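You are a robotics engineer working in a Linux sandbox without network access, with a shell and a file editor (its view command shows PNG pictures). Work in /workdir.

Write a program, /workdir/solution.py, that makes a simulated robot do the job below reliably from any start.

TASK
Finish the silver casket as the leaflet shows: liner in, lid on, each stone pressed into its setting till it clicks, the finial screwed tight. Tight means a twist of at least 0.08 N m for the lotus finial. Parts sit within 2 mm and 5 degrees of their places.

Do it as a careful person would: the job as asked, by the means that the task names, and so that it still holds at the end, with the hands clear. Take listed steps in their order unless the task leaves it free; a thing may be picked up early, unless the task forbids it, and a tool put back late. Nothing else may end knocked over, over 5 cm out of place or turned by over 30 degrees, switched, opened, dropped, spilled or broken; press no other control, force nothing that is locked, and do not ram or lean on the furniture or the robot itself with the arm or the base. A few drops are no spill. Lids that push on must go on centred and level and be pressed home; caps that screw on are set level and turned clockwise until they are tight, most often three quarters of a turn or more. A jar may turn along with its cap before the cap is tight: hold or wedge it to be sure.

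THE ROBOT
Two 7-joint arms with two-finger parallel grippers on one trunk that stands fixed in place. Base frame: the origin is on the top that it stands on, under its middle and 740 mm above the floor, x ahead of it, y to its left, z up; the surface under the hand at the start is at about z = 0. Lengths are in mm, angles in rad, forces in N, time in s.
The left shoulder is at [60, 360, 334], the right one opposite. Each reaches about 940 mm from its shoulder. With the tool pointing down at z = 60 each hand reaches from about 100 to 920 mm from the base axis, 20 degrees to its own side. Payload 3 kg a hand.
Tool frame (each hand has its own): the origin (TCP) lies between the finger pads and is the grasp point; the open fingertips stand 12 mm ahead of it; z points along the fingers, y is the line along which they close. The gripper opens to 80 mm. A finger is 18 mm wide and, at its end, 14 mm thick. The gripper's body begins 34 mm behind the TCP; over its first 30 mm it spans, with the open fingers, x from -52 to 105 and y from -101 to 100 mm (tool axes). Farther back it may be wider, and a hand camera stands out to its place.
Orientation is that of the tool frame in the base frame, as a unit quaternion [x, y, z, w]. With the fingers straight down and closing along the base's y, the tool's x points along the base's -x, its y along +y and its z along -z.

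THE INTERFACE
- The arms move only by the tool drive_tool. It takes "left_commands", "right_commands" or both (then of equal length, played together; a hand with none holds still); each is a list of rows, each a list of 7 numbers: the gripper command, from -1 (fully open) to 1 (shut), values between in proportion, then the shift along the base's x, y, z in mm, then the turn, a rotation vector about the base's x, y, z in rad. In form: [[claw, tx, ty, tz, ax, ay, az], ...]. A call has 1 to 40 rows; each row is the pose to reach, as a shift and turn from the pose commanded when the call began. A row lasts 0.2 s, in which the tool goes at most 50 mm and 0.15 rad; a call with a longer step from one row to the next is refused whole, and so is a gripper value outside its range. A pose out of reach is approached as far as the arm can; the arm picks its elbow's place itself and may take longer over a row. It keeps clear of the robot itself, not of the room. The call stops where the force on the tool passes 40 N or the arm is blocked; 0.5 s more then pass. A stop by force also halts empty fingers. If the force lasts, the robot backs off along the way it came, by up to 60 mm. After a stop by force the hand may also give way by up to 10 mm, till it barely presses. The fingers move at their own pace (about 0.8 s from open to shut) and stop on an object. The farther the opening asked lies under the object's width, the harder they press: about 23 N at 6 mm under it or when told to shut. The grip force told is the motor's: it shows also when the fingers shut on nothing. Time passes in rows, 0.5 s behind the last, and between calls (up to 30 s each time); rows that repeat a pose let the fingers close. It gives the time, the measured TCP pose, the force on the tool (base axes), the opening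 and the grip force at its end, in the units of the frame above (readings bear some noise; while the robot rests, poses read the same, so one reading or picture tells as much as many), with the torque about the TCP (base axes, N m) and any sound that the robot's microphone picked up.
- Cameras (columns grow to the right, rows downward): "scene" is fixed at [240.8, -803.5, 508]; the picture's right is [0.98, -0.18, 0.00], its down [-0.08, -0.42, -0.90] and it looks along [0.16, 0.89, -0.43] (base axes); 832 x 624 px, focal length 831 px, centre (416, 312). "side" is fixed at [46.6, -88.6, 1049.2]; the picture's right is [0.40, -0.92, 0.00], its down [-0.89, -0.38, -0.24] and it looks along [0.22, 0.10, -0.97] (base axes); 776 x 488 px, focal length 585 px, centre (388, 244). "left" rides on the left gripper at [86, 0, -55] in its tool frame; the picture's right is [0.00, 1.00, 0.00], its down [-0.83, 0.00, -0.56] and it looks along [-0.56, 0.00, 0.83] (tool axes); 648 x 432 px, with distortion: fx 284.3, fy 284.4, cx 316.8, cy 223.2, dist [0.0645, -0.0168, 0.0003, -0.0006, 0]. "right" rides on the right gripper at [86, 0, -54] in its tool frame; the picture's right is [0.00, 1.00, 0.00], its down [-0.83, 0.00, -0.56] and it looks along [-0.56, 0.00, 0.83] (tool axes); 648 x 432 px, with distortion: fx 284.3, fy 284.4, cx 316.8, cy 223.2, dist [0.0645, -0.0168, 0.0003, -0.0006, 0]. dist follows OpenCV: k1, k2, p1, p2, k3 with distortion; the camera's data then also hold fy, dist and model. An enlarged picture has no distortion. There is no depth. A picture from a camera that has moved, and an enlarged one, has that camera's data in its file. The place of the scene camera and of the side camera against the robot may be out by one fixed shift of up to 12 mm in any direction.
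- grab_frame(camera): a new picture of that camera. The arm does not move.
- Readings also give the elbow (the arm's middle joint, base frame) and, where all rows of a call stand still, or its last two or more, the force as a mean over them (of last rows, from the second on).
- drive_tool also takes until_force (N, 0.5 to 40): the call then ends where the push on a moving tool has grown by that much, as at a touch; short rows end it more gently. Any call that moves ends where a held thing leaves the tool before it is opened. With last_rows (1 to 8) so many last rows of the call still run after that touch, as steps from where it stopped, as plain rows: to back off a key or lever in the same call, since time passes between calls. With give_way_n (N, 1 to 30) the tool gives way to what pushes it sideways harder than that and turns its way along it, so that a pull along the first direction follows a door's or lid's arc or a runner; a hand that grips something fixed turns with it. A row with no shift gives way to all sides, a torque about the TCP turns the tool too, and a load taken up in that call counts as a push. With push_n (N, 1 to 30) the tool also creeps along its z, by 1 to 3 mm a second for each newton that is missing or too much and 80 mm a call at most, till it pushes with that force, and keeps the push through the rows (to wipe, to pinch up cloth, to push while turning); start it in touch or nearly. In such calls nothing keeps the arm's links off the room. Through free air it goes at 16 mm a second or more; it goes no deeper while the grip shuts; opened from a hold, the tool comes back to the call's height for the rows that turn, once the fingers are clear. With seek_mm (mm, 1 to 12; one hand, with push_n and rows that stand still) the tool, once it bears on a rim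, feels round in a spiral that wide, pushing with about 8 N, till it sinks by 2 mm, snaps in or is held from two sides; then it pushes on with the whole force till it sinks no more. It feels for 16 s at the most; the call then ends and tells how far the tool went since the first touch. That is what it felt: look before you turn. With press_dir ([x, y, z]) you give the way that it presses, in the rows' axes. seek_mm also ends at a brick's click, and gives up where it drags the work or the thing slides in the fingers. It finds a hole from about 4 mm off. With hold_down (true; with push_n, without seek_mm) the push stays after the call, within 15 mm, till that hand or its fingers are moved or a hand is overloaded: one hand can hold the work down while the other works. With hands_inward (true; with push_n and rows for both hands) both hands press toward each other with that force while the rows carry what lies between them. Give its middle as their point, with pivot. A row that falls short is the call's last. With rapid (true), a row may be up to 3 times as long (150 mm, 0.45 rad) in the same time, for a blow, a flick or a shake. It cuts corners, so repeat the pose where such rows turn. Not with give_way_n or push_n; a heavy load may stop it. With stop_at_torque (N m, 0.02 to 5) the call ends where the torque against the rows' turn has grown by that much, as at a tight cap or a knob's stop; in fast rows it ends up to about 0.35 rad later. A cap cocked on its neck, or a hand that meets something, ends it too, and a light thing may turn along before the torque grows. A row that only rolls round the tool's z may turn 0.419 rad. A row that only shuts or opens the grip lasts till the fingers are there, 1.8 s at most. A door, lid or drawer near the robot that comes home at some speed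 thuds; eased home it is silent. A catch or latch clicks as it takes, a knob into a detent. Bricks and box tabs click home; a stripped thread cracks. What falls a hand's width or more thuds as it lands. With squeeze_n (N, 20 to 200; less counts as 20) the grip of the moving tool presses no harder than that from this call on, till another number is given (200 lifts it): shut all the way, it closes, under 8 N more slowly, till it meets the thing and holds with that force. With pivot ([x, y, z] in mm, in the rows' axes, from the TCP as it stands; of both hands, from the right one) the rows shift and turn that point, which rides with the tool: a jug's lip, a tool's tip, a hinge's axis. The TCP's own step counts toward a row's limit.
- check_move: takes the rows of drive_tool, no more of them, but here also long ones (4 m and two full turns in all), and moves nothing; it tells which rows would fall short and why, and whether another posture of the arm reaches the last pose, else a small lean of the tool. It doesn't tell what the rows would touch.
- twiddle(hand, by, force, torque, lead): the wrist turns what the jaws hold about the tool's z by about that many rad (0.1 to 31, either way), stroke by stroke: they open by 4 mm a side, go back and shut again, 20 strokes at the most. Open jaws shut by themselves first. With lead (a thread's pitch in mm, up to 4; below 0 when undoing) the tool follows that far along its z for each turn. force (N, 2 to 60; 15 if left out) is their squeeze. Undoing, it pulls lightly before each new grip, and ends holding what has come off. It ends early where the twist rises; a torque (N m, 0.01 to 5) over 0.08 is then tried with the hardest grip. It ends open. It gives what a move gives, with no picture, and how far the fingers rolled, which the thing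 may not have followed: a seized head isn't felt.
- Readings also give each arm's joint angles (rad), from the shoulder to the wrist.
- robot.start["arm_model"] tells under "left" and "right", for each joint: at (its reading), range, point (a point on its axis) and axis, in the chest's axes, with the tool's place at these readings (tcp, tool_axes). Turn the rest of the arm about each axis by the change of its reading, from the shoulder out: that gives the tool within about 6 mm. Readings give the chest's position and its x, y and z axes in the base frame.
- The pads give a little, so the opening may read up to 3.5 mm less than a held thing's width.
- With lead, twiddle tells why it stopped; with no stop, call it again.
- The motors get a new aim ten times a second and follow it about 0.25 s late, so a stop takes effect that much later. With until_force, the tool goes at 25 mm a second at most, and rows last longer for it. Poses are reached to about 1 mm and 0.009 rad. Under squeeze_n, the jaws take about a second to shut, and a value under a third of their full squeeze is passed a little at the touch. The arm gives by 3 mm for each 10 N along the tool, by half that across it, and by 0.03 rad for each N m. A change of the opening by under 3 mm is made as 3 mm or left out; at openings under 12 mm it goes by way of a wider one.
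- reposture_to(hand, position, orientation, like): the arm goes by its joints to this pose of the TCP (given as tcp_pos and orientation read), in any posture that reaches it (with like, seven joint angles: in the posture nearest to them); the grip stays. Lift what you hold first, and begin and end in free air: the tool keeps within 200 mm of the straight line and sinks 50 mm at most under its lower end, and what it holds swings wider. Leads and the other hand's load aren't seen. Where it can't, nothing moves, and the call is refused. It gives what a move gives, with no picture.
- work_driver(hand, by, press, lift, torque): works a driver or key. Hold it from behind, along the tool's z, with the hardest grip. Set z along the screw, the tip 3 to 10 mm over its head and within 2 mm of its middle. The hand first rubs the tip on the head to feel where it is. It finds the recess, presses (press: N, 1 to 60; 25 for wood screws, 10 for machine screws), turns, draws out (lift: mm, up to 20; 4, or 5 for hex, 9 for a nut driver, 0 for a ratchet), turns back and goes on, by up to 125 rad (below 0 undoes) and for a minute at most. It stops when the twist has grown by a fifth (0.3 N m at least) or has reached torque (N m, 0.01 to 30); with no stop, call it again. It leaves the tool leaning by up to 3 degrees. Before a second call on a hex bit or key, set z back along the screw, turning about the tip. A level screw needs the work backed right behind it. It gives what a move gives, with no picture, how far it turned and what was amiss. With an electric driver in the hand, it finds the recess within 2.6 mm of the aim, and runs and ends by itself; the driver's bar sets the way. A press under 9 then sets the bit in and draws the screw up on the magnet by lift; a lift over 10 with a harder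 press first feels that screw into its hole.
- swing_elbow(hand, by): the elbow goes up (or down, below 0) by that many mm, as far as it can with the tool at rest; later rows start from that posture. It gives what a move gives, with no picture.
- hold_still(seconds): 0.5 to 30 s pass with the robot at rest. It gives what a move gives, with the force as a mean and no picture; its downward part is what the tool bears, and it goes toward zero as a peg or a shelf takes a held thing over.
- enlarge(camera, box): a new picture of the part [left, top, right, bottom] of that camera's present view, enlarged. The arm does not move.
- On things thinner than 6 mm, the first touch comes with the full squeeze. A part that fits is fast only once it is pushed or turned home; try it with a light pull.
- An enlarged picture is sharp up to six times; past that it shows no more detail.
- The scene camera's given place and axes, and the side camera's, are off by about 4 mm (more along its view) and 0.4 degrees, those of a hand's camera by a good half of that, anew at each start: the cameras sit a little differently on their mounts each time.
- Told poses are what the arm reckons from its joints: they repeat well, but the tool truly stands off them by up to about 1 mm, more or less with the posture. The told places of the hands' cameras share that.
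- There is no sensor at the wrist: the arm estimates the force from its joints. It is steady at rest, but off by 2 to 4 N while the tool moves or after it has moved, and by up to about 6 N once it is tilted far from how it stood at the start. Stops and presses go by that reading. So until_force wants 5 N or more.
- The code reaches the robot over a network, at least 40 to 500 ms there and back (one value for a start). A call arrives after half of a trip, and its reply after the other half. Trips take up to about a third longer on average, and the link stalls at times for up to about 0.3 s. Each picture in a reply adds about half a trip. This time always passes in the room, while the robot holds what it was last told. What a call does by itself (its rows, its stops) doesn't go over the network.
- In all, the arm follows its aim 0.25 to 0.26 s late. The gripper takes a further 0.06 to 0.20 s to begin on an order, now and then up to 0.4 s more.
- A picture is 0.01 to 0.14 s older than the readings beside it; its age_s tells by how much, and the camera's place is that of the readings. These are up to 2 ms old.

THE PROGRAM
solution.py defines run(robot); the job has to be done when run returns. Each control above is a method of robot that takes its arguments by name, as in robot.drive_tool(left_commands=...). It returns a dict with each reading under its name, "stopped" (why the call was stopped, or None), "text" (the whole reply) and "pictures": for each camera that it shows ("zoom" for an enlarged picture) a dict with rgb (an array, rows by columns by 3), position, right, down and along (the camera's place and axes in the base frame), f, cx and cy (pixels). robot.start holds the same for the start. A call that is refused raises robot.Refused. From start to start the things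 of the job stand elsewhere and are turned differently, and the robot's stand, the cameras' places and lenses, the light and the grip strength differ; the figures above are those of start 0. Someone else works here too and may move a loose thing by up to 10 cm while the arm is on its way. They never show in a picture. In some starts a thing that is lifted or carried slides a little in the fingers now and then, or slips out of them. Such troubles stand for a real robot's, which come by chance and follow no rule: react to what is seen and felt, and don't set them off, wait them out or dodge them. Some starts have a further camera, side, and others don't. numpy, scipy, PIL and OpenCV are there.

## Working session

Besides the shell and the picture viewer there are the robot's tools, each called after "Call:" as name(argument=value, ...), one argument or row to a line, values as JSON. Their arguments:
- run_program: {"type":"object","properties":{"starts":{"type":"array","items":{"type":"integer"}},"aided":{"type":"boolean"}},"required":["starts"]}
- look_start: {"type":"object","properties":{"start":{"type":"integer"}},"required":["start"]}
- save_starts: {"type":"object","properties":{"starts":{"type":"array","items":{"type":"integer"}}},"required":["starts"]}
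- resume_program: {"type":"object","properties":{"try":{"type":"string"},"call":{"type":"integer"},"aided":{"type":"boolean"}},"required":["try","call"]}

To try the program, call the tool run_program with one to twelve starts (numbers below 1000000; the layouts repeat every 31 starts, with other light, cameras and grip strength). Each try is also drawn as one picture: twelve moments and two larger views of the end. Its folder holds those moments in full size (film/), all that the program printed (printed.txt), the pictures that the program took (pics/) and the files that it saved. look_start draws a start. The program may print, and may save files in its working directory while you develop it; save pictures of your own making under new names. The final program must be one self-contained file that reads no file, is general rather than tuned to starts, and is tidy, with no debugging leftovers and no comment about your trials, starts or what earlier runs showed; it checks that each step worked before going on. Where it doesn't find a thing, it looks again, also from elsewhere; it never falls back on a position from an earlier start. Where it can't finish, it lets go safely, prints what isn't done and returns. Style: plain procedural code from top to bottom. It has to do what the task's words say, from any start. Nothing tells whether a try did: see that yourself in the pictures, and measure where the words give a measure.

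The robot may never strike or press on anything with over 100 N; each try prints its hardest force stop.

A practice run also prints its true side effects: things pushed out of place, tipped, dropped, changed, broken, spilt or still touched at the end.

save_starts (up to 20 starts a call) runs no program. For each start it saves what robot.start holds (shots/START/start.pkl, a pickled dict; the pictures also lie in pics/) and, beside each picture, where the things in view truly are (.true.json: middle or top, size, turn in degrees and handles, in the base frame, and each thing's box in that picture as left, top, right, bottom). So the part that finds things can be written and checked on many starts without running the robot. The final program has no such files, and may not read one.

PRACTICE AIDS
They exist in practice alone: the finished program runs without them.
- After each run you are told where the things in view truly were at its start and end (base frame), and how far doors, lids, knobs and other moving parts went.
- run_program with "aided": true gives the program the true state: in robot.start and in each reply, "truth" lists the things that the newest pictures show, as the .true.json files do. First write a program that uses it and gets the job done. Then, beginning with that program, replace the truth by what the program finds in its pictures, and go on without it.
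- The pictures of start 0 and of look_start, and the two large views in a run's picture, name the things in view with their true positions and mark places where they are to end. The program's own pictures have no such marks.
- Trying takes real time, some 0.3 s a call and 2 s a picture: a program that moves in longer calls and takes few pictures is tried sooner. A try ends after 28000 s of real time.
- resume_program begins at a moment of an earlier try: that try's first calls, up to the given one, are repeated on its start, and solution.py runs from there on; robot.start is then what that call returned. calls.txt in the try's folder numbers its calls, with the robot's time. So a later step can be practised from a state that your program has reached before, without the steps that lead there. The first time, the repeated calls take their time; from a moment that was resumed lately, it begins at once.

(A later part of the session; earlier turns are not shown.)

```bash
cd /workdir; cat dev/src/70_handle.py dev/src/80_assemble.py dev/src/90_main.py dev/src/99_trace.py
```

```text
# ---------------------------------------------------------------- taking up and putting down

def above(T, height):
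    return shift(z=height) @ T


def in_sight(hand, T, part):
    """Whether the hand's camera has the whole part in its picture when the tool is at T."""
    lens = dict(state["lens"][hand], camera=T @ state["mount"][hand])
    pixels = project(lens, corners(part))
    return (pixels > 12).all() and (pixels < np.array(lens["rgb"].shape[1::-1]) - 12).all()


def look_from_above(hand, part):
    """Measures the part under the hand, from there and from a step aside."""
    hover, views = tool(hand), []
    level = unit(np.cross(hover[:3, 1], (0, 0, -1)))
    steps = [shift(*by * level) @ hover for by in (-70, -50)] + [shift(*50 * level + (0, 0, 25)) @ hover, above(hover, 50)]
    aside = next((T for T in steps if (part["kind"] not in CORNERS or in_sight(hand, T, part)) and way_is_clear(hand, T)), None)
    for place in [hover] if aside is None else [aside, hover]:
        move(hand, place, stride=25, rest=2)
        views.append(view_of(hand, part))
        if state["held"]:
            views[-1] = past(views[-1], apply(views[-1]["tool"], corners(*state["held"][1:])))
    return locate(part, views)


def inspect(part):
    """Measures a part from wherever a hand can look down on it. False if it is not there."""
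    targets = [shift(*middle(part)) @ shift(z=height) @ downward(yaw, tilt)
               for yaw in range(0, 360, 30) for tilt in (0, 30) for height in (70, 120)]
    hand = travel_to_any(targets, costs=[T[2, 3] / 40 for T in targets])
    if hand:
        set_opening(hand, 60)
    return bool(hand) and look_from_above(hand, part)


def approach(part, job):
    """Brings a hand over a part and measures it there. Gives the plan for taking it up, or None
    if the part is not there."""
    hand, height, measured = None, HOVER[part["kind"]], False
    for _ in range(14):
        plan = best_plan(part, job, settled=hand)
        trace("plan", part["kind"], middle(part), plan and (plan["hand"][0], round(float(plan["cost"]), 1), plan["final"], round(heading(plan["tool"]) + 180), round(np.degrees(np.arcsin(plan["tool"][2, 0]))), plan["after"], round(plan["opening"])))  #D
        if plan is None and measured:
            break
        if plan is None:
            there = inspect(part)
        else:
            gap, angle = apart(tool(plan["hand"]), above(plan["tool"], height))
            if plan["hand"] == hand and gap < 12 and angle < 10:
                return plan
            hand = plan["hand"] if travel(plan["hand"], plan["tool"], plan["q"], height) else None
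            if hand is None:
                continue
            set_opening(hand, max(plan["opening"], 40))
            there = look_from_above(hand, part)
        if not there:
            return None
        measured = True
    raise Stuck(f"the {part['kind']} lies where neither hand can take it up")


def squared(part, T):
    """A part's pose once the fingers of the tool at T have turned it square to their pads."""
    if part["kind"] in ROUND or lean(part["pose"]) > 8:
        return part["pose"]
    return part["pose"] @ turn(z=(heading(T) - heading(part["pose"]) + 45) % 90 - 45)


def take_up(hand, part, target, opening):
    """Grips a part from above and lifts it. False if something is in the fingers' way."""
    height = tool(hand)[2, 3] - target[2, 3]
    state["opening"][hand] = opening
    settle(hand, above(target, height), within=1.0)
    free = not (lower(hand, height - 6) or lower(hand, 5, stride=1.2))
    if free:
        settle(hand, target, within=0.5, until_force=9)
        set_opening(hand, 0)
        trace("gripped", part["kind"], "width", reading(hand, "width"), "off", difference(target, tool(hand))[0])  #D
        hold = inverse(tool(hand)) @ squared(part, tool(hand))
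        hold[1, 3] -= apply(hold, (0, 0, GRIPS[part["kind"]][0]))[1]
        state["held"] = (hand, part, hold)
        nudge(hand, (0, 0, 12), stride=4)
    else: trace("blocked", difference(target, tool(hand))[0])  #D
    rise(hand, target[2, 3] + 45)
    return free


def let_go(by):
    """Opens the holding hand a little and draws it straight up."""
    hand, part, hold = state["held"]
    part["pose"], state["held"] = tool(hand) @ hold, None
    set_opening(hand, reading(hand, "width") + by)
    nudge(hand, (0, 0, 24), stride=6)


def put_down(job, tilt):
    """Sets the held part down on a free spot, the tool at that tilt or as near it as can be."""
    hand, part, hold = state["held"]
    map_obstacles(without=part)
    spots = free_spots(hand, part, job)
    for share in (1, 0.8, 0.5, 0):
        tools, costs = [], []
        for x, y, z, cost in spots:
            for yaw in range(0, 360, 20):
                T = downward(yaw, tilt * share)
                centre = middle(dict(part, pose=T @ hold))
                lowest = min(corners(part, T @ hold)[:, 2].min(), apply(T, finger_points(0))[:, 2].min() - 0.6)
                tools.append(shift(x - centre[0], y - centre[1], z - lowest) @ T)
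                outward = unit(np.array([x - 60, y - 360 * SIDE[hand]]))
                costs.append(cost + 4 * abs((T @ hold)[:2, 2] @ outward + 0.3))     # a lying part's top to the side
        costs = costs + body_crowding(tools) + finger_crowding(tools, float(reading(hand, "width")) + 12)
        for _, i, q in reachable(hand, tools, costs, 25)[:5]:
            if travel(hand, tools[i], q, 25):
                if not lower(hand, tool(hand)[2, 3] - tools[i][2, 3] - 5, force=8):
                    lower(hand, 5.4, stride=1, force=6)
                let_go(by=12)
                trace("put down", show(part["pose"]), "tilt", tilt * share)  #D
                return
    raise Stuck(f"there is no room to put the {part['kind']} down")


# ---------------------------------------------------------------- putting the parts in their places

def held_pose(hand, part, hold):
    """Where the held part now sits in the hand; None if it has slid too far to be set like that."""
    kind = part["kind"]
    view = view_of(hand, dict(part, pose=tool(hand) @ hold))
    expected = view["tool"] @ hold
    if kind in STONES:
        dump("held", kind, [view], expected, None)  #D
        outline = stone_outline(view, kind, middle(dict(part, pose=expected)))
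        if outline is None:
            return None
        rim = -outline["reach"][COMPASS[:, 1].argmin()]             # the picture shows its base uppermost
        slid = (rim - project(view, corners(part, expected))[:, 1].min()) / magnification(view, expected[:3, 3])
        trace("in hand", kind, "slid", slid)  #D
        return hold if abs(slid) < 1.6 else None
    if kind == "finial":
        T, quality = fit_shape(kind, [view], expected, [1.5, 1.5, 0.1, 0.1, 0.1, 0.1])
        trace("in hand finial", difference(expected, T)[0], quality)  #D
        return hold if quality > 0.25 and apart(T, expected)[0] < 2.2 else None
    T, quality = best_shape(kind, [view], [(expected, [1, 1, 1, 1, 1, 1.5]), (expected, [3, 3, 3, 5, 5, 5])], 0.6)
    good = quality > 0.45 and lean(T) < 7
    trace("in hand", kind, "moved (tool axes)", (inverse(view["tool"]) @ T)[:3, 3] - hold[:3, 3], np.degrees(difference(expected, T)[1]), quality, good)  #D
    return inverse(view["tool"]) @ T if good else None


def aim(hand, part, hold, job):
    """The tool pose that seats the held part."""
    now = tool(hand) @ hold
    goal = shift(*seat(job)[:3, 3]) @ turn(z=heading(seat(job)))
    if part["kind"] in ("garnet", "finial"):
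        goal = shift(*goal[:3, 3]) @ turn(z=heading(now))
    else:
        goal = min((goal @ turn(z=by) for by in symmetries(part["kind"])), key=lambda T: apart(T, now)[1])
    if part["kind"] in CORNERS:
        level = downward(heading(goal) - heading(now) + heading(tool(hand)) + 180)
        return shift(*goal[:3, 3] - (level @ hold)[:3, 3]) @ level
    return goal @ inverse(hold)


def bring(hand, part, hold, job):
    """Carries the held part over its place and measures both. Gives how it is held there; None if
    it has to be put down again."""
    for _ in range(4):
        ways = placings(hand, part, hold, job)
        if ways and travel(hand, *ways[0][1:], HOVER[part["kind"]]):
            return held_pose(hand, part, hold) if look_from_above(hand, job["host"]) else None
    return None


def set_box(hand, part, hold, target, job):
    """Lowers the liner or the lid into the casket and presses it home. True if it then sits in
    its place; if it sticks on the way, the hand keeps it."""
    entry = height = 42 if part["kind"] == "liner" else 12
    move(hand, above(target, entry + 4), stride=12)
    settle(hand, above(target, entry))
    for stride in (1.5, 1, 1):          # the rim may guide it in with a touch or two
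        touched = height > 4 and lower(hand, height - 3, stride=stride)
        before, height = height, tool(hand)[2, 3] - target[2, 3]
        trace("box going down", touched, difference(target, tool(hand))[0], reading(hand, "ft_force"))  #D
        if not touched or height > before - 1:
            break
    if height < 5:
        lower(hand, 14, stride=0.6, force=18)
    trace("box down", part["kind"], difference(target, tool(hand))[0], reading(hand, "ft_force"))  #D
    if tool(hand)[2, 3] > target[2, 3] + 3:
        nudge(hand, (0, 0, entry + 20), stride=6)
        return False
    let_go(by=12)
    part["pose"] = seat(job)
    if part["kind"] == "lid":
        move(hand, above(target, HOVER["lid"]), stride=25)
        if not look_from_above(hand, part):
            return False
    return np.abs(part["pose"][:3, 3] - seat(job)[:3, 3]).max() < 2.5 and lean(part["pose"]) < 1.5


def clicked():
    return state["heard"].rfind("snap") > state["heard"].rfind("pop")


def press(hand, target):
    """Presses with the shut fingertips, step by step and free of side force, till a click comes."""
    set_opening(hand, 0)
    move(hand, above(target, 10), stride=8)
    settle(hand, above(target, 7))
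    idle = reading(hand, "ft_force")
    nudge(hand, (0, 0, -5), stride=0.8, rest=2)
    for _ in range(20):
        force = reading(hand, "ft_force") - idle
        trace("  press", difference(target, tool(hand))[0], force)  #D
        if clicked() or force[2] > 33 or tool(hand)[2, 3] < target[2, 3] - 3:
            break
        if not nudge(hand, (0.12 * force[0], 0.12 * force[1], -1), stride=0.5, rest=2):
            break
    trace("pressed", clicked(), difference(target, tool(hand))[0], reading(hand, "ft_force") - idle)  #D
    nudge(hand, (0, 0, 45), stride=10)


def set_stone(hand, part, hold, target, job):
    """Stands a stone in the mouth of its setting and presses it home. True if it clicked in;
    otherwise the hand takes it out again."""
    move(hand, above(target, 10), stride=8)
    settle(hand, above(target, 6), within=0.25)
    state["heard"] = ""
    idle = reading(hand, "ft_force")  #D
    nudge(hand, (0, 0, -5), stride=0.8, rest=2)
    trace("stone down", part["kind"], difference(target, tool(hand))[0], reading(hand, "ft_force") - idle)  #D
    let_go(by=6)
    top = seat(job)[:3, 3] + (0, 0, CORNERS[part["kind"]][:, 2].max() + FINGERTIP)
    press(hand, pose(top, target[:3, :3]))
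    if clicked():
        part["pose"] = target @ hold
        return True
    take_up(hand, part, above(target, 1.3), width_along(part, target[:3, 1]) + 8)
    return False


def twist(hand, by):
    """Turns the finial with the fingers. Gives how far they rolled and why they stopped."""
    reply = call("twiddle", hand=hand, by=by, force=15, torque=0.14, lead=PITCH * np.sign(by).item())
    trace("twist", by, reply.get("fingers rolled"), reply["stopped"], tool(hand)[:3, 3], reading(hand, "width"))  #D
    return abs(reply.get("fingers rolled") or 0), reply["stopped"] or ""


def screw_on(hand, part, hold, target, job):
    """Sets the finial on the stud and screws it down. True if it ran down the thread to a tight
    stop; otherwise the hand takes it off again."""
    move(hand, above(target, 16), stride=8)
    settle(hand, above(target, 11), within=0.25)
    lower(hand, 12, stride=1, force=6)
    trace("finial down", difference(target, tool(hand))[0])  #D
    if tool(hand)[2, 3] < target[2, 3] + 7.6:
        keep()  #D
        turned, stop = 0, ""
        while turned < 60 and not stop:
            rolled, stop = twist(hand, 12.6)
            turned += max(rolled, 1)
            state["opening"][hand] = float(reading(hand, "width"))
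            nudge(hand, (*(target - tool(hand))[:2, 3], 0), stride=2)
        if turned > 22 and "twist" in stop:
            part["pose"], state["held"] = seat(job), None
            nudge(hand, (0, 0, 45), stride=8)
            return True
        for _ in range(3):
            if reading(hand, "grasp_force") < 3:
                twist(hand, -25.0)
        set_opening(hand, 0)
    nudge(hand, (0, 0, 45), stride=4)
    return False


def next_part(kind):
    """The likeliest loose part of that kind; looks over the bench again if none is known."""
    for again in range(3):
        if again:
            survey()
        loose = [part for part in parts_of(kind) if not part.get("set")]
        if loose:
            return max(loose, key=lambda part: part["score"])
    raise Stuck(f"no loose {kind} is to be seen")


def attempt(part, job):
    """Takes a part up and sets it in its place (True), or on a free spot for a better grip."""
    plan = approach(part, job)
    if plan is None:
        state["missing"].append((part["kind"], middle(part)))
        survey()
        return False
    hand = plan["hand"]
    if not take_up(hand, part, plan["tool"], plan["opening"]):
        state["refused"][hand].append(plan["q"])
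        survey()
        return False
    hold = bring(*state["held"], job) if plan["final"] else None
    if hold is not None:
        state["held"] = (hand, part, hold)
        setter = set_stone if part["kind"] in STONES else screw_on if part["kind"] == "finial" else set_box
        if setter(hand, part, hold, aim(hand, part, hold, job), job):
            return True
    if state["held"]:
        put_down(job, plan["after"])
    return False


def install(job):
    """Goes on fetching a part of the job's kind until one sits in its place."""
    for _ in range(16):
        part = next_part(job["kind"])
        part["score"] = 2
        try:
            if attempt(part, job):
                part["set"] = True
                return
        except Slipped:
            trace("slipped")  #D
            survey()
    raise Stuck(f"the {job['kind']} would not go in its place")


# ---------------------------------------------------------------- the job

# Each step: the part, what it goes on, its place there, and how far it stands proud at first.
STEPS = ([("liner", "casket", (0, 0, 16), 0), ("lid", "casket", (0, 0, 46), 0)]
         + [(kind, "lid", (*at, LID_TOP), 1.5) for kind in STONES for at in SETTINGS[kind]]
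         + [("finial", "lid", (0, 0, BOSS_TOP), 4)])


def begin(robot):
    start = robot.start
    state.clear()
    state.update(robot=robot, now=start, heard="", parts=[], missing=[], surveys=0, held=None, steps=list(STEPS), random=np.random.default_rng(0),
                 arms=start["arm_model"], chest=np.array(start["chest position"], float),
                 opening={hand: 80.0 for hand in HANDS}, parked={hand: False for hand in HANDS},
                 refused={hand: [] for hand in HANDS})
    state["lens"] = {hand: start["pictures"][hand] for hand in HANDS}
    state["told mount"] = {hand: inverse(tool(hand)) @ told_camera(state["lens"][hand]) for hand in HANDS}
    state["mount"] = dict(state["told mount"])
    unseen = np.clip(1.5 * (MAP_X - 340), 90, 275) + 900 * (MAP_X > 740)
    state["ground"] = np.maximum(robot_heights(), unseen).astype(np.float32)
    map_obstacles()


def prepare():
    """Calibrates the hand cameras, maps the bench and makes sure of the casket's place."""
    for hand in HANDS:
        hand_back_off(hand)
    for hand in HANDS:
        calibrate(hand)
    for _ in range(4):
        survey()
        for casket in parts_of("casket"):
            if inspect(casket):
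                return
            state["missing"].append(("casket", middle(casket)))
            casket["set"] = False
    raise Stuck("the casket is not to be seen")


def assemble():
    while state["steps"]:
        keep()  #D
        kind, host, at, proud = state["steps"][0]
        install(dict(kind=kind, host=parts_of(host)[0], at=at, proud=proud))
        state["steps"].pop(0)


def withdraw():
    """Lowers whatever is still held until it rests, lets go and lifts the hands clear."""
    if state["held"]:
        hand, state["held"] = state["held"][0], None
        for _ in range(6):
            if lower(hand, 80, stride=2.5, force=7):
                break
        set_opening(hand, reading(hand, "width") + 12)
    for hand in HANDS:
        rise(hand, 250)


def run(robot):
    begin(robot)
    try:
        prepare()
        assemble()
    except (Stuck, robot.Refused) as reason:
        print(f"Stopped: {reason}. Not done:", ", ".join(step[0] for step in state["steps"]))
    withdraw()
np.set_printoptions(precision=2, suppress=True, linewidth=200, legacy="1.25")  #D
def trace(*words):  #D
    line = " ".join([f"[{state.get('now',{}).get('time_s',0):.0f}]"] + [str(round(float(w), 2) if isinstance(w, (float, np.floating)) else w) for w in words])  #D
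    if state.get("offline"): print(line)  #D
    else: open("trace.txt", "a").write(line + "\n")  #D
def show(T): return np.r_[T[:3, 3], heading(T), lean(T)]  #D
def check(part):  #D
    near = [t for t in state.get("truth") or [] if part["kind"] in t["name"].split()[-1]]  #D
    if near:  #D
        t = min(near, key=lambda t: np.linalg.norm(t["centre"] - middle(part)))  #D
        trace("   truth err", part["kind"], middle(part) - t["centre"], "yaw", (heading(part["pose"]) - t["yaw"] + 45) % 90 - 45, "tilt", t["tilt"])  #D
def keep():  #D
    import pickle; pickle.dump({k: v for k, v in state.items() if k not in ("robot", "now", "heights")}, open("state_%02d_%.2f.pkl" % (11 - len(state["steps"]), state["now"]["time_s"]), "wb"))  #D
def dump(tag, kind, views, start, spread):  #D
    if state.get("offline") or state.get("dumped") is views[-1]["rgb"]: return  #D
    import pickle; state["dumped"] = views[-1]["rgb"]; state["dumps"] = state.get("dumps", 0) + 1  #D
    pickle.dump((kind, [{k: v for k, v in view.items() if k != "log"} for view in views], start, spread, state.get("truth")), open("fit_%04d_%03d_%s_%s.pkl" % (state["now"]["time_s"], state["dumps"], tag, kind), "wb"))  #D
def watch(control, reply):  #D
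    for hand in HANDS if "left_tcp_pos" in reply else ():  #D
        q = np.array(reply[hand + "_joint angles"]); old = state.setdefault("oldq", {}).get(hand, q)  #D
        if abs(q[2] - old[2]) > .45 or hand not in state["oldq"]: trace("  swivel", hand, control, reading(hand, "tcp_pos"), q); state["oldq"][hand] = q  #D
```

```bash
cd /workdir; ls runs | tail -20; cat dev/tr.sh; cat dev/x1.py; for s in 8 9 13 15 16 17 18 20 21 22; do echo "== $s"; cat runs/028_start$s/printed.txt | tail -3; grep -h "EXP\|pressed" runs/028_start$s/trace.txt | cut -c1-150; done
```

```text
021_start3
022_start3
023_start3
024_start3
025_start3
026_start2
026_start4
026_start5
026_start7
027_start2
028_start13
028_start15
028_start16
028_start17
028_start18
028_start20
028_start21
028_start22
028_start8
028_start9
#!/bin/bash
# tr.sh RUN from to [width]
awk -F'[][]' -v a=$2 -v b=$3 '$2>=a && $2<=b' /workdir/runs/$1/trace.txt | grep -v "${SKIP:-  press\|survey\|truth err}" | sed 's/  */ /g; s/\[ /[/g; s/ \]/]/g' | sed -E "s/(plans [a-z]+ \[\([^)]*\)).*/\1/" | cut -c1-${4:-150}

_set_stone, _press, _take_up = set_stone, press, take_up
OFFS=[(1.0,0),(-1.0,0),(1.6,0),(-1.6,0),(2.2,0),(-2.2,0),(0,1.6),(1.3,-1.3)]
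def look(tag,hand,part):
    v=view_of(hand,part); dump(tag,part["kind"],[v],seat(state["job"]),None)
    t=min((t for t in state["truth"] if part["kind"] in t["name"]),key=lambda t:np.linalg.norm(t["centre"]-middle(part)),default=None)
    l=[t for t in state["truth"] if t["name"]=="casket lid"]
    trace("EXP",tag,part["kind"],t and (t["centre"],t["tilt"]),l and (l[0]["centre"],l[0]["tilt"]))
def set_stone(hand, part, hold, target, job):
    e=(0,0)
    if not job.get("tried"):
        e=OFFS[(len(state["steps"])*3+int(abs(state["robot"].start["left_tcp_pos"][0])*10))%8]
    job["tried"]=True; state["job"]=job; state["part"]=part
    trace("EXP offset",part["kind"],hand[0],e)
    ok=_set_stone(hand,part,hold,target@shift(*e,0),job)
    if not ok: look("lifted",hand,part)
    return ok
def press(hand,target):
    look("before",hand,state["part"]); _press(hand,target)
    if not clicked(): look("after",hand,state["part"])
== 8
Stopped: no loose amethyst is to be seen. Not done: amethyst, garnet, garnet, garnet, garnet, finial
[488] EXP offset turquoise r (1.3, -1.3)
[505] EXP before turquoise ([263.0, 91.0, 63.0], 0) ([263.0, 61.0, 62.0], 0)
[526] pressed True [0.16 0.68 0.39] [ 0.4 -1.  12.8]
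[647] EXP offset turquoise r (2.2, 0)
[662] EXP before turquoise ([262.0, 28.0, 63.0], 9) ([263.0, 60.0, 62.0], 0)
[696] pressed False [-0.4   0.22  1.7 ] [-0.7 -2.2 34.3]
[697] EXP after turquoise ([262.0, 29.0, 63.0], 3) ([262.0, 60.0, 62.0], 0)
[709] EXP lifted turquoise ([262.0, 29.0, 109.0], 2) ([262.0, 60.0, 62.0], 0)
[781] EXP offset turquoise r (0, 0)
[797] EXP before turquoise ([262.0, 29.0, 63.0], 0) ([262.0, 60.0, 62.0], 0)
[820] pressed True [0.01 0.11 0.36] [-1.2 -1.4 11.4]
[1139] EXP offset amethyst l (-1.0, 0)
[1154] EXP before amethyst ([234.0, 60.0, 62.0], 0) ([262.0, 60.0, 62.0], 0)
[1174] pressed True [-0.45 -0.51  0.1 ] [-2.5  3.4 16.4]
== 9
[240] EXP offset turquoise r (1.0, 0)
[254] EXP before turquoise ([263.0, 90.0, 63.0], 0) ([263.0, 59.0, 62.0], 0)
[276] pressed True [-0.13  0.46 -0.29] [-1.6 -2.4 15.6]
[371] EXP offset turquoise l (-2.2, 0)
[385] EXP before turquoise ([262.0, 26.0, 64.0], 14) ([263.0, 59.0, 62.0], 0)
[418] pressed False [-0.03 -0.38  1.68] [ 0.1  2.2 33.4]
[420] EXP after turquoise ([263.0, 28.0, 63.0], 1) ([263.0, 59.0, 62.0], 0)
[432] EXP lifted turquoise ([261.0, 29.0, 108.0], 1) ([262.0, 59.0, 62.0], 0)
[469] EXP offset turquoise l (0, 0)
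[483] EXP before turquoise ([261.0, 28.0, 63.0], 0) ([262.0, 59.0, 62.0], 0)
[500] pressed True [0.23 0.14 0.04] [ 0.7  4.3 11.6]
[788] EXP offset amethyst r (1.6, 0)
[801] EXP before amethyst ([235.0, 59.0, 62.0], 0) ([263.0, 59.0, 62.0], 0)
[819] pressed True [ 0.03  0.27 -0.03] [-2.6 -1.2 15.2]
[856] EXP offset amethyst r (1.3, -1.3)
[870] EXP before amethyst ([293.0, 59.0, 63.0], 17) ([263.0, 59.0, 62.0], 0)
[905] pressed False [0.12 0.28 1.57] [-0.8 -2.7 33.1]
[906] EXP after amethyst ([292.0, 59.0, 62.0], 17) ([263.0, 59.0, 62.0], 0)
[916] EXP lifted amethyst ([292.0, 58.0, 109.0], 17) ([263.0, 59.0, 62.0], 0)
[1026] EXP offset amethyst r (0, 0)
[1034] EXP before amethyst ([292.0, 59.0, 62.0], 0) ([263.0, 59.0, 62.0], 0)
[1056] pressed True [0.07 0.74 0.22] [-1.8 -2.6 12.3]
[1245] EXP offset garnet r (2.2, 0)
[1259] EXP before garnet ([235.0, 104.0, 63.0], 26) ([264.0, 59.0, 62.0], 0)
[1291] pressed False [0.13 0.52 1.23] [-0.6 -1.  33.5]
[1293] EXP after garnet ([234.0, 104.0, 63.0], 22) ([262.0, 59.0, 62.0], 0)
[1306] EXP lifted garnet ([234.0, 105.0, 109.0], 21) ([262.0, 59.0, 62.0], 0)
[1346] EXP offset garnet r (0, 0)
[1356] EXP before garnet ([234.0, 105.0, 62.0], 0) ([263.0, 59.0, 62.0], 0)
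[1379] pressed True [-0.41  0.26 -0.43] [ 0.4 -0.9 12.7]
[1414] EXP offset garnet r (-1.0, 0)
[1428] EXP before garnet ([292.0, 106.0, 62.0], 0) ([263.0, 60.0, 62.0], 0)
[1448] pressed True [ 0.33  0.6  -0.6 ] [-2.5 -0.8 11.4]
[1524] EXP offset garnet l (0, 1.6)
[1537] EXP before garnet ([235.0, 15.0, 62.0], 0) ([264.0, 61.0, 62.0], 0)
[1557] pressed True [ 0.64 -0.49  0.37] [-1.2  3.2 13.9]
[1587] EXP offset garnet l (-1.6, 0)
[1595] EXP before garnet ([292.0, 15.0, 62.0], 0) ([264.0, 61.0, 62.0], 0)
[1612] pressed True [ 0.6  -0.42 -0.12] [1.3 2.2 9.8]
== 13
Stopped: the amethyst would not go in its place. Not done: amethyst, amethyst, garnet, garnet, garnet, garnet, finial
[324] EXP offset turquoise l (1.0, 0)
[342] EXP before turquoise ([212.0, 42.0, 64.0], 18) ([213.0, 9.0, 62.0], 0)
[378] pressed False [ 0.37 -0.54  2.13] [-0.4  3.3 34.2]
[380] EXP after turquoise ([212.0, 41.0, 63.0], 16) ([213.0, 9.0, 62.0], 0)
[399] EXP lifted turquoise ([211.0, 42.0, 108.0], 16) ([212.0, 9.0, 62.0], 0)
[450] EXP offset turquoise l (0, 0)
[468] EXP before turquoise ([211.0, 40.0, 63.0], 0) ([212.0, 9.0, 62.0], 0)
[493] pressed True [ 0.77 -0.48  0.46] [-0.4  3.8 10.9]
[594] EXP offset turquoise l (-2.2, 0)
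[612] EXP before turquoise ([212.0, -22.0, 63.0], 0) ([212.0, 9.0, 62.0], 0)
[634] pressed True [ 0.28  0.12 -0.02] [-0.5  1.3 15. ]
[1532] EXP offset amethyst l (1.6, 0)
[1552] EXP before amethyst ([185.0, 9.0, 61.0], 176) ([212.0, 9.0, 62.0], 0)
[1591] pressed False [-0.17  0.17 -0.1 ] [-1.   3.5 35.1]
[1593] EXP after amethyst ([184.0, 11.0, 61.0], 177) ([212.0, 10.0, 62.0], 0)
[1610] EXP lifted amethyst ([184.0, 11.0, 106.0], 177) ([212.0, 10.0, 62.0], 0)
== 15
[314] EXP offset turquoise l (1.6, 0)
[329] EXP before turquoise ([263.0, 42.0, 63.0], 0) ([263.0, 11.0, 62.0], 0)
[349] pressed True [ 0.34 -0.39  0.95] [-2.   0.6 14.2]
[430] EXP offset turquoise l (1.3, -1.3)
[441] EXP before turquoise ([262.0, -21.0, 63.0], 1) ([263.0, 10.0, 62.0], 0)
[463] pressed True [ 0.32 -0.12  0.27] [ 1.6  3.2 18.3]
[509] EXP offset amethyst l (2.2, 0)
[523] EXP before amethyst ([232.0, 10.0, 63.0], 17) ([262.0, 10.0, 62.0], 0)
[553] pressed False [-0.3  -0.45  1.75] [-1.4  2.6 33.1]
[555] EXP after amethyst ([232.0, 11.0, 63.0], 17) ([262.0, 11.0, 62.0], 0)
[565] EXP lifted amethyst ([232.0, 11.0, 108.0], 17) ([262.0, 11.0, 62.0], 0)
[604] EXP offset amethyst l (0, 0)
[618] EXP before amethyst ([234.0, 12.0, 62.0], 0) ([262.0, 11.0, 62.0], 0)
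[632] pressed True [ 0.61 -1.02  0.22] [-2.   1.7 11.3]
[683] EXP offset amethyst l (-1.0, 0)
[697] EXP before amethyst ([291.0, 13.0, 62.0], 16) ([262.0, 11.0, 62.0], 0)
[732] pressed False [ 0.4  -0.24  2.  ] [-1.2  3.4 35. ]
[734] EXP after amethyst ([291.0, 13.0, 62.0], 16) ([262.0, 11.0, 62.0], 0)
[748] EXP lifted amethyst ([291.0, 13.0, 108.0], 4) ([262.0, 11.0, 62.0], 0)
[793] EXP offset amethyst l (0, 0)
[807] EXP before amethyst ([290.0, 13.0, 63.0], 9) ([262.0, 11.0, 62.0], 0)
[839] pressed False [ 0.6  -1.68  1.84] [-2.   0.7 34.1]
[841] EXP after amethyst ([291.0, 13.0, 63.0], 9) ([262.0, 11.0, 62.0], 0)
[856] EXP lifted amethyst ([291.0, 13.0, 109.0], 4) ([262.0, 11.0, 62.0], 0)
[899] EXP offset amethyst l (0, 0)
[914] EXP before amethyst ([291.0, 11.0, 62.0], 0) ([263.0, 11.0, 62.0], 0)
[935] pressed True [ 0.94 -0.57  0.25] [-1.7  1.1 14.9]
[966] EXP offset garnet l (0, 1.6)
[980] EXP before garnet ([235.0, 57.0, 62.0], 0) ([264.0, 11.0, 62.0], 0)
[999] pressed True [ 0.25  0.56 -0.02] [-1.1  1.  11.9]
[1033] EXP offset garnet l (-1.6, 0)
[1047] EXP before garnet ([293.0, 57.0, 62.0], 0) ([264.0, 11.0, 62.0], 0)
[1069] pressed True [0.06 0.   0.05] [-0.3  3.3 17.6]
[1147] EXP offset garnet l (1.0, 0)
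[1159] EXP before garnet ([235.0, -35.0, 62.0], 0) ([264.0, 11.0, 62.0], 0)
[1176] pressed True [ 0.84 -0.84  0.23] [-2.2  1.6 15.2]
[1249] EXP offset garnet l (-2.2, 0)
[1263] EXP before garnet ([293.0, -37.0, 62.0], 0) ([264.0, 9.0, 62.0], 0)
[1286] pressed True [ 0.69 -1.16  0.18] [-1.6  2.9 16. ]
== 16
Stopped: no loose liner is to be seen. Not done: liner, lid, turquoise, turquoise, amethyst, amethyst, garnet, garnet, garnet, garnet, finial
== 17
Stopped: the garnet lies where neither hand can take it up. Not done: garnet, garnet, finial
[469] EXP offset turquoise r (1.6, 0)
[483] EXP before turquoise ([264.0, 90.0, 63.0], 0) ([264.0, 59.0, 62.0], 0)
[509] pressed True [0.36 0.87 0.23] [ 1.3 -1.5 12.5]
[553] EXP offset turquoise r (1.3, -1.3)
[569] EXP before turquoise ([264.0, 28.0, 63.0], 0) ([264.0, 59.0, 62.0], 0)
[594] pressed True [-0.43  0.79  0.57] [-0.3 -1.8 13.5]
[650] EXP offset amethyst l (2.2, 0)
[667] EXP before amethyst ([236.0, 59.0, 62.0], 0) ([264.0, 59.0, 62.0], 0)
[689] pressed True [-0.25  0.23  0.72] [-3.1  1.2 12.4]
[735] EXP offset amethyst l (-1.0, 0)
[747] EXP before amethyst ([292.0, 59.0, 62.0], 0) ([264.0, 59.0, 62.0], 0)
[769] pressed True [-0.35  0.03  1.09] [ 0.4  2.9 12.3]
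[957] EXP offset garnet r (0, 1.6)
[974] EXP before garnet ([236.0, 104.0, 63.0], 21) ([264.0, 59.0, 62.0], 0)
[1016] pressed False [0.32 0.89 1.7 ] [-1.3 -2.8 34. ]
[1018] EXP after garnet ([235.0, 104.0, 62.0], 19) ([264.0, 59.0, 62.0], 0)
[1034] EXP lifted garnet ([235.0, 103.0, 108.0], 8) ([264.0, 59.0, 62.0], 0)
[1083] EXP offset garnet r (0, 0)
[1100] EXP before garnet ([235.0, 105.0, 62.0], 0) ([264.0, 59.0, 62.0], 0)
[1125] pressed True [0.6  0.17 0.13] [-0.3 -2.8 13.6]
[1229] EXP offset garnet r (-1.6, 0)
[1246] EXP before garnet ([293.0, 106.0, 62.0], 0) ([264.0, 60.0, 62.0], 0)
[1271] pressed True [ 0.25 -0.18  0.08] [-2.2 -2.3 12.1]
== 18
Stopped: no loose lid is to be seen. Not done: lid, turquoise, turquoise, amethyst, amethyst, garnet, garnet, garnet, garnet, finial
== 20
[257] EXP offset turquoise l (1.3, -1.3)
[270] EXP before turquoise ([264.0, 40.0, 63.0], 0) ([264.0, 9.0, 62.0], 0)
[295] pressed True [ 0.29  0.03 -0.03] [ 0.2  2.1 17.3]
[339] EXP offset turquoise r (2.2, 0)
[352] EXP before turquoise ([264.0, -21.0, 63.0], 0) ([264.0, 10.0, 62.0], 0)
[379] pressed True [0.35 0.37 0.05] [-1.3 -1.7 23.7]
[460] EXP offset amethyst r (-1.0, 0)
[474] EXP before amethyst ([237.0, 10.0, 62.0], 0) ([264.0, 10.0, 62.0], 0)
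[495] pressed True [-0.1   0.69 -0.06] [-1.7 -2.5 14.3]
[547] EXP offset amethyst l (0, 1.6)
[560] EXP before amethyst ([291.0, 9.0, 62.0], 0) ([264.0, 9.0, 62.0], 0)
[584] pressed True [ 0.61  0.14 -0.17] [-1.8  2.5 16.3]
[622] EXP offset garnet r (-1.6, 0)
[636] EXP before garnet ([234.0, 55.0, 62.0], 0) ([263.0, 9.0, 62.0], 0)
[653] pressed True [ 0.38  0.29 -0.35] [-1.4 -1.9 10.6]
[714] EXP offset garnet l (1.0, 0)
[727] EXP before garnet ([293.0, 56.0, 62.0], 0) ([264.0, 10.0, 62.0], 0)
[749] pressed True [-0.21 -0.36 -0.61] [-0.8  2.1 13.4]
[802] EXP offset garnet l (-2.2, 0)
[816] EXP before garnet ([234.0, -38.0, 63.0], 11) ([264.0, 10.0, 62.0], 0)
[836] pressed True [-0.17 -0.66 -0.1 ] [-0.9  1.  11.7]
[869] EXP offset garnet l (1.6, 0)
[882] EXP before garnet ([294.0, -38.0, 63.0], 25) ([264.0, 9.0, 62.0], 0)
[918] pressed False [-0.29 -0.74  1.23] [-1.7  2.7 33.6]
[920] EXP after garnet ([293.0, -38.0, 63.0], 21) ([264.0, 9.0, 62.0], 0)
[930] EXP lifted garnet ([293.0, -38.0, 108.0], 21) ([264.0, 9.0, 62.0], 0)
[975] EXP offset garnet l (0, 0)
[988] EXP before garnet ([292.0, -36.0, 62.0], 0) ([263.0, 10.0, 62.0], 0)
[1009] pressed True [ 0.07 -0.65  0.01] [ 0.2  1.4 13.6]
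== 21
Stopped: the finial lies where neither hand can take it up. Not done: finial
[298] EXP offset turquoise l (-2.2, 0)
[312] EXP before turquoise ([261.0, 90.0, 63.0], 16) ([262.0, 61.0, 62.0], 0)
[340] pressed False [ 0.44 -0.6   2.71] [-2.1  2.7 34.5]
[342] EXP after turquoise ([260.0, 91.0, 63.0], 9) ([262.0, 60.0, 62.0], 0)
[361] EXP lifted turquoise ([261.0, 92.0, 107.0], 1) ([262.0, 61.0, 62.0], 0)
[413] EXP offset turquoise l (0, 0)
[426] EXP before turquoise ([262.0, 92.0, 63.0], 0) ([262.0, 61.0, 62.0], 0)
[446] pressed True [0.66 0.07 0.67] [ 0.   0.7 13. ]
[600] EXP offset turquoise l (1.6, 0)
[617] EXP before turquoise ([262.0, 30.0, 63.0], 3) ([262.0, 61.0, 62.0], 0)
[656] pressed False [ 1.09 -0.76  1.42] [-1.1  3.7 35.5]
[658] EXP after turquoise ([262.0, 30.0, 63.0], 0) ([262.0, 61.0, 62.0], 0)
[675] EXP lifted turquoise ([261.0, 30.0, 108.0], 1) ([262.0, 61.0, 62.0], 0)
[726] EXP offset turquoise l (0, 0)
[738] EXP before turquoise ([262.0, 30.0, 63.0], 0) ([262.0, 61.0, 62.0], 0)
[765] pressed True [ 1.24 -0.32  0.27] [ 1.6  1.9 19.6]
[888] EXP offset amethyst r (1.3, -1.3)
[906] EXP before amethyst ([235.0, 61.0, 62.0], 0) ([263.0, 61.0, 62.0], 0)
[931] pressed True [0.01 0.35 0.45] [-0.4 -2.4 10.5]
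[986] EXP offset amethyst r (2.2, 0)
[1004] EXP before amethyst ([291.0, 61.0, 62.0], 0) ([263.0, 61.0, 62.0], 0)
[1033] pressed True [0.18 0.5  0.35] [-1.1 -3.8 15.4]
[1071] EXP offset garnet r (-1.0, 0)
[1088] EXP before garnet ([233.0, 106.0, 62.0], 0) ([262.0, 60.0, 62.0], 0)
[1116] pressed True [0.81 0.19 0.05] [-0.5 -3.9 15.2]
[1173] EXP offset garnet l (0, 1.6)
[1190] EXP before garnet ([291.0, 107.0, 62.0], 0) ([262.0, 60.0, 62.0], 0)
[1210] pressed True [ 0.17 -0.95 -0.15] [-0.2  1.1  9.5]
[1258] EXP offset garnet l (-1.6, 0)
[1271] EXP before garnet ([234.0, 14.0, 62.0], 0) ([262.0, 60.0, 62.0], 0)
[1296] pressed True [-0.39 -0.72  0.66] [-1.7  2.1  9.9]
[1338] EXP offset garnet l (1.0, 0)
[1356] EXP before garnet ([291.0, 13.0, 62.0], 0) ([263.0, 59.0, 62.0], 0)
[1381] pressed True [0.27 0.09 0.04] [-1.   3.1 10.1]
== 22
Stopped: the lid would not go in its place. Not done: lid, turquoise, turquoise, amethyst, amethyst, garnet, garnet, garnet, garnet, finial
```

```bash
cd /workdir; dev/tr.sh 028_start8 1174 3000 190 | head -70
```

```text
[1174] !! drive_tool snap 
[1174] pressed True [-0.45 -0.51 0.1] [-2.5 3.4 16.4]
[1220] plan amethyst [214. 78. 17.58] None
[1230] posture differs [0.75 -0.03 0.32 2.6 0.02 1.1 0.] [1.07 -0.03 0. 2.61 0.01 1.09 0.01]
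[1264] no clear swing right [170. -760. 430.] 360
[1369] no clear swing right [170. -760. 430.] 360
```

```bash
cd /workdir; SKIP="  press" dev/tr.sh 028_start17 1271 3000 220 | head -50; echo; SKIP="  press" dev/tr.sh 028_start21 1381 3000 200 | head -50
```

```text
[1271] !! drive_tool snap 
[1271] pressed True [0.25 -0.18 0.08] [-2.2 -2.3 12.1]
[1273] plan garnet [504. -56. 5.] None
[1286] stone garnet [502.83 -55.29 0.88 -120.25 0.02] floor 0 [(0, 0.18), (57, 0.18), (118, 0.18), (160, 0.15)]
[1286] truth err garnet [-0.17 -0.3 0.88] yaw -22.25 tilt 0
[1286] plan garnet [502.83 -55.3 5.88] None

[1381] !! drive_tool snap 
[1381] pressed True [0.27 0.09 0.04] [-1. 3.1 10.1]
[1383] plan finial [172.64 -253.23 10.3] ('l', 7.8, False, 50, 47, -33, 31)
[1388] swivel left reposture_to [220.9 -212.1 149.7] [0.13 0.72 1.1 2.26 0.6 0.25 1.32]
[1396] shape finial [163.31 -263.53 10.98 78.23 89.79] [0.92]
[1396] finial scores [1.75, 1.52, 1.51, 1.5, 1.46, 1.44]
[1396] truth err finial [1.23 -0.5 0.05] yaw 28.23 tilt 90
[1396] plan finial [174.23 -250.5 11.05] ('l', 7.8, False, 50, 47, -33, 31)
[1414] gripped finial width 20.1 off [0.01 -0.58 -0.35]
[1426] swivel left reposture_to [333.1 -99.1 150.] [0.84 0.54 0.22 1.76 -0.1 1.43 -3.08]
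[1436] put down [331.3 -97.31 10.39 120.1 9.93] tilt -33
[1436] plan finial [329.78 -94.8 27.14] ('l', 4.0, False, 300, 0, 0, 31)
[1452] shape finial [322.35 -85.35 19.6 138.73 90.41] [0.34, 0.3, 0.27, 0.39, 0.45, 0.42, 0.43, 0.22]
[1452] finial scores [1.28, 1.24, 1.2, 1.17, 1.16, 1.15]
[1484] no clear swing right [170. -760. 430.] 360
[1516] survey [('boa', 0.83, 300, -116), ('fin', 0.31, 492, 125)]
[1516] plan finial [491.66 125.06 10.3] None
[1526] posture differs [0.16 0.03 0.34 2.41 -0.02 0.7 0.52] [0.5 0.03 -0. 2.41 -0. 0.7 0.5]
[1534] shape finial [493.8 141.86 11.13 -72.82 89.85] [0.43, 0.32, 0.39, 0.27, 0.34, 0.3, 0.32, 0.32]
[1534] finial scores [1.49, 1.44, 1.43, 1.36, 1.35, 1.32]
[1585] survey [('boa', 0.8, 300, -116), ('fin', 0.31, 359, -300)]
[1585] plan finial [358.94 -300.34 10.3] None
[1593] no clear swing left [358.94 -300.34 150.] 360
[1608] shape finial [344.79 -316.69 6.55 176.89 90.53] [0.34, 0.46, 0.36, 0.33, 0.28, 0.3, 0.28, 0.24]
[1608] finial scores [1.4, 1.3, 1.3, 1.23, 1.21, 1.18]
[1617] no clear swing left [170. 760. 430.] 360
[1622] swivel left drive_tool [429.4 249.7 428.8] [0.74 -0.6 -0.36 2.36 -0.2 1.35 -0.57]
[1650] no clear swing right [170. -760. 430.] 360
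[1684] survey [('boa', 0.82, 300, -116), ('fin', 0.3, 62, 27)]
[1684] plan finial [62.17 27.02 10.3] None
[1703] shape finial [69.03 11.19 9.27 -5.49 90.35] [0.31, 0.3, 0.38, 0.32, 0.36, 0.37, 0.22, 0.3]
[1703] finial scores [0.61, 0.58, 0.58, 0.57, 0.57, 0.56]
[1760] survey [('boa', 0.81, 300, -116), ('fin', 0.26, 490, 95)]
[1760] plan finial [489.83 94.98 10.3] None
[1778] shape finial [492.27 76.54 11.23 -62.97 90.22] [0.38, 0.19, 0.31, 0.19, 0.33, 0.29, 0.22, 0.27]
[1778] finial scores [1.38, 1.37, 1.36, 1.34, 1.3, 1.29]
[1811] no clear swing right [170. -760. 430.] 360
[1843] survey [('boa', 0.81, 300, -116), ('fin', 0.26, 470, -405)]
[1843] plan finial [469.66 -405.06 10.3] None
[1851] no clear swing left [469.66 -405.06 150.] 360
[1860] swivel left reposture_to [470. -405.1 150.2] [1. 1.08 0.13 1.04 -0.23 0.52 -2.99]
[1868] shape finial [476.76 -406.6 10.3 40.62 89.8] [0.25, 0.28, 0.31, 0.28, 0.31, 0.32, 0.3, 0.38]
[1868] finial scores [1.32, 1.3, 1.3, 1.29, 1.28, 1.27]
[1878] no clear swing left [170. 760. 430.] 360
[1884] swivel left drive_tool [429.9 249.7 430.7] [0.96 -0.99 -0.67 2.63 -0.3 0.94 -3.64]
[1891] swivel left reposture_to [430.4 249.3 430.5] [0.26 -0.55 0.03 2.35 0.02 1.33 0.27]
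[1938] survey [('boa', 0.81, 300, -116), ('fin', 0.27, 241, -32)]
[1938] plan finial [241. -32. 10.3] ('l', 21.8, False, 278, 40, 40, 45)
[1957] shape finial [250.14 -34.61 11.01 -7.55 90.15] [0.28, 0.24, 0.27, 0.25, 0.27, 0.23, 0.18, 0.25]
[1957] finial scores [1.27, 1.26, 1.22, 1.22, 1.21, 1.21]
```

```bash
cd /workdir; grep -n -A16 "^start 17\|^17\b" list.txt | head -40; dev/tr.sh 028_start17 1125 1230 190 | head -30; ls runs/028_start21 | grep "fit_14"; ls runs/028_start21 | grep -v "fit_\|state_"; tail -5 runs/028_start8/trace.txt | cut -c1-250; grep -n "slipped\|left the tool" runs/028_start*/trace.txt | cut -c1-200
```

```text
[1125] !! drive_tool snap 
[1125] pressed True [0.6 0.17 0.13] [-0.3 -2.8 13.6]
[1127] plan garnet [412. 22. 5.] ('r', 0.5, True, 135, 0, 0, 22)
[1140] stone garnet [411.61 19.91 -0.87 -168.74 0.05] floor 0 [(0, 0.15), (7, 0.11), (87, 0.32), (174, 0.22)]
[1140] plan garnet [411.62 19.9 4.13] ('r', 0.5, True, 135, 0, 0, 22)
[1156] gripped garnet width 10.4 off [0.09 0.6 -0.03]
[1170] shape lid [264.1 58.07 45.66 90.09 0.15] [0.94]
[1170] in hand garnet slid 1.71
[1183] put down [345.85 223.58 -0.27 76.43 0.1] tilt 0
[1183] plan garnet [345.85 223.57 4.73] ('r', 0.2, True, 210, 0, 0, 22)
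[1199] stone garnet [348.48 223.39 -0.2 -150.5 0.03] floor 0 [(0, 0.12), (7, 0.12), (83, 0.3), (178, 0.19)]
[1199] plan garnet [348.48 223.39 4.8] ('r', 0.2, True, 210, 0, 0, 22)
[1215] gripped garnet width 10.1 off [0.72 -0.49 0.3]
[1229] shape lid [264.06 58.07 45.73 90.05 0.2] [0.92]
[1229] in hand garnet slid 1.01
[1229] EXP offset garnet r (-1.6, 0)
fit_1451_061_loc_finial.pkl
calls.txt
film
film.png
pics
printed.txt
solution.py
trace.txt
[1264] no clear swing right [ 170. -760.  430.] 360
[1296] survey [('boa', 0.74, 356, -136), ('gar', 0.64, 320, -252), ('gar', 0.64, 164, -200), ('gar', 0.63, 142, -152), ('gar', 0.6, 90, -94), ('fin', 0.49, 161, 69)]
[1342] survey [('boa', 0.78, 358, -136), ('gar', 0.66, 166, -200), ('gar', 0.64, 144, -152), ('gar', 0.63, 92, -94), ('gar', 0.58, 322, -252), ('fin', 0.38, 161, 67)]
[1369] no clear swing right [ 170. -760.  430.] 360
[1399] survey [('boa', 0.74, 356, -136), ('gar', 0.66, 320, -252), ('gar', 0.64, 166, -202), ('gar', 0.64, 144, -152), ('gar', 0.61, 90, -94), ('fin', 0.49, 163, 69)]
runs/028_start16/trace.txt:14:[132] slipped
runs/028_start18/trace.txt:25:[224] slipped
runs/028_start8/trace.txt:60:[384] !! reposture_to thud stopped (right hand): the held thing left the tool; the commanded pose is now the measured one
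runs/028_start8/trace.txt:61:[384] slipped
runs/028_start8/trace.txt:172:[907] !! drive_tool thud stopped in row 4 (right hand): the held thing left the tool; the commanded pose is now the measured 
runs/028_start8/trace.txt:173:[907] slipped
runs/028_start8/trace.txt:183:[998] !! drive_tool thud stopped in row 3 (left hand): the held thing left the tool; the commanded pose is now the measured o
runs/028_start8/trace.txt:184:[998] slipped
runs/028_start9/trace.txt:263:[1132] !! reposture_to thud stopped (right hand): the held thing left the tool; the commanded pose is now the measured one
runs/028_start9/trace.txt:264:[1132] slipped
```

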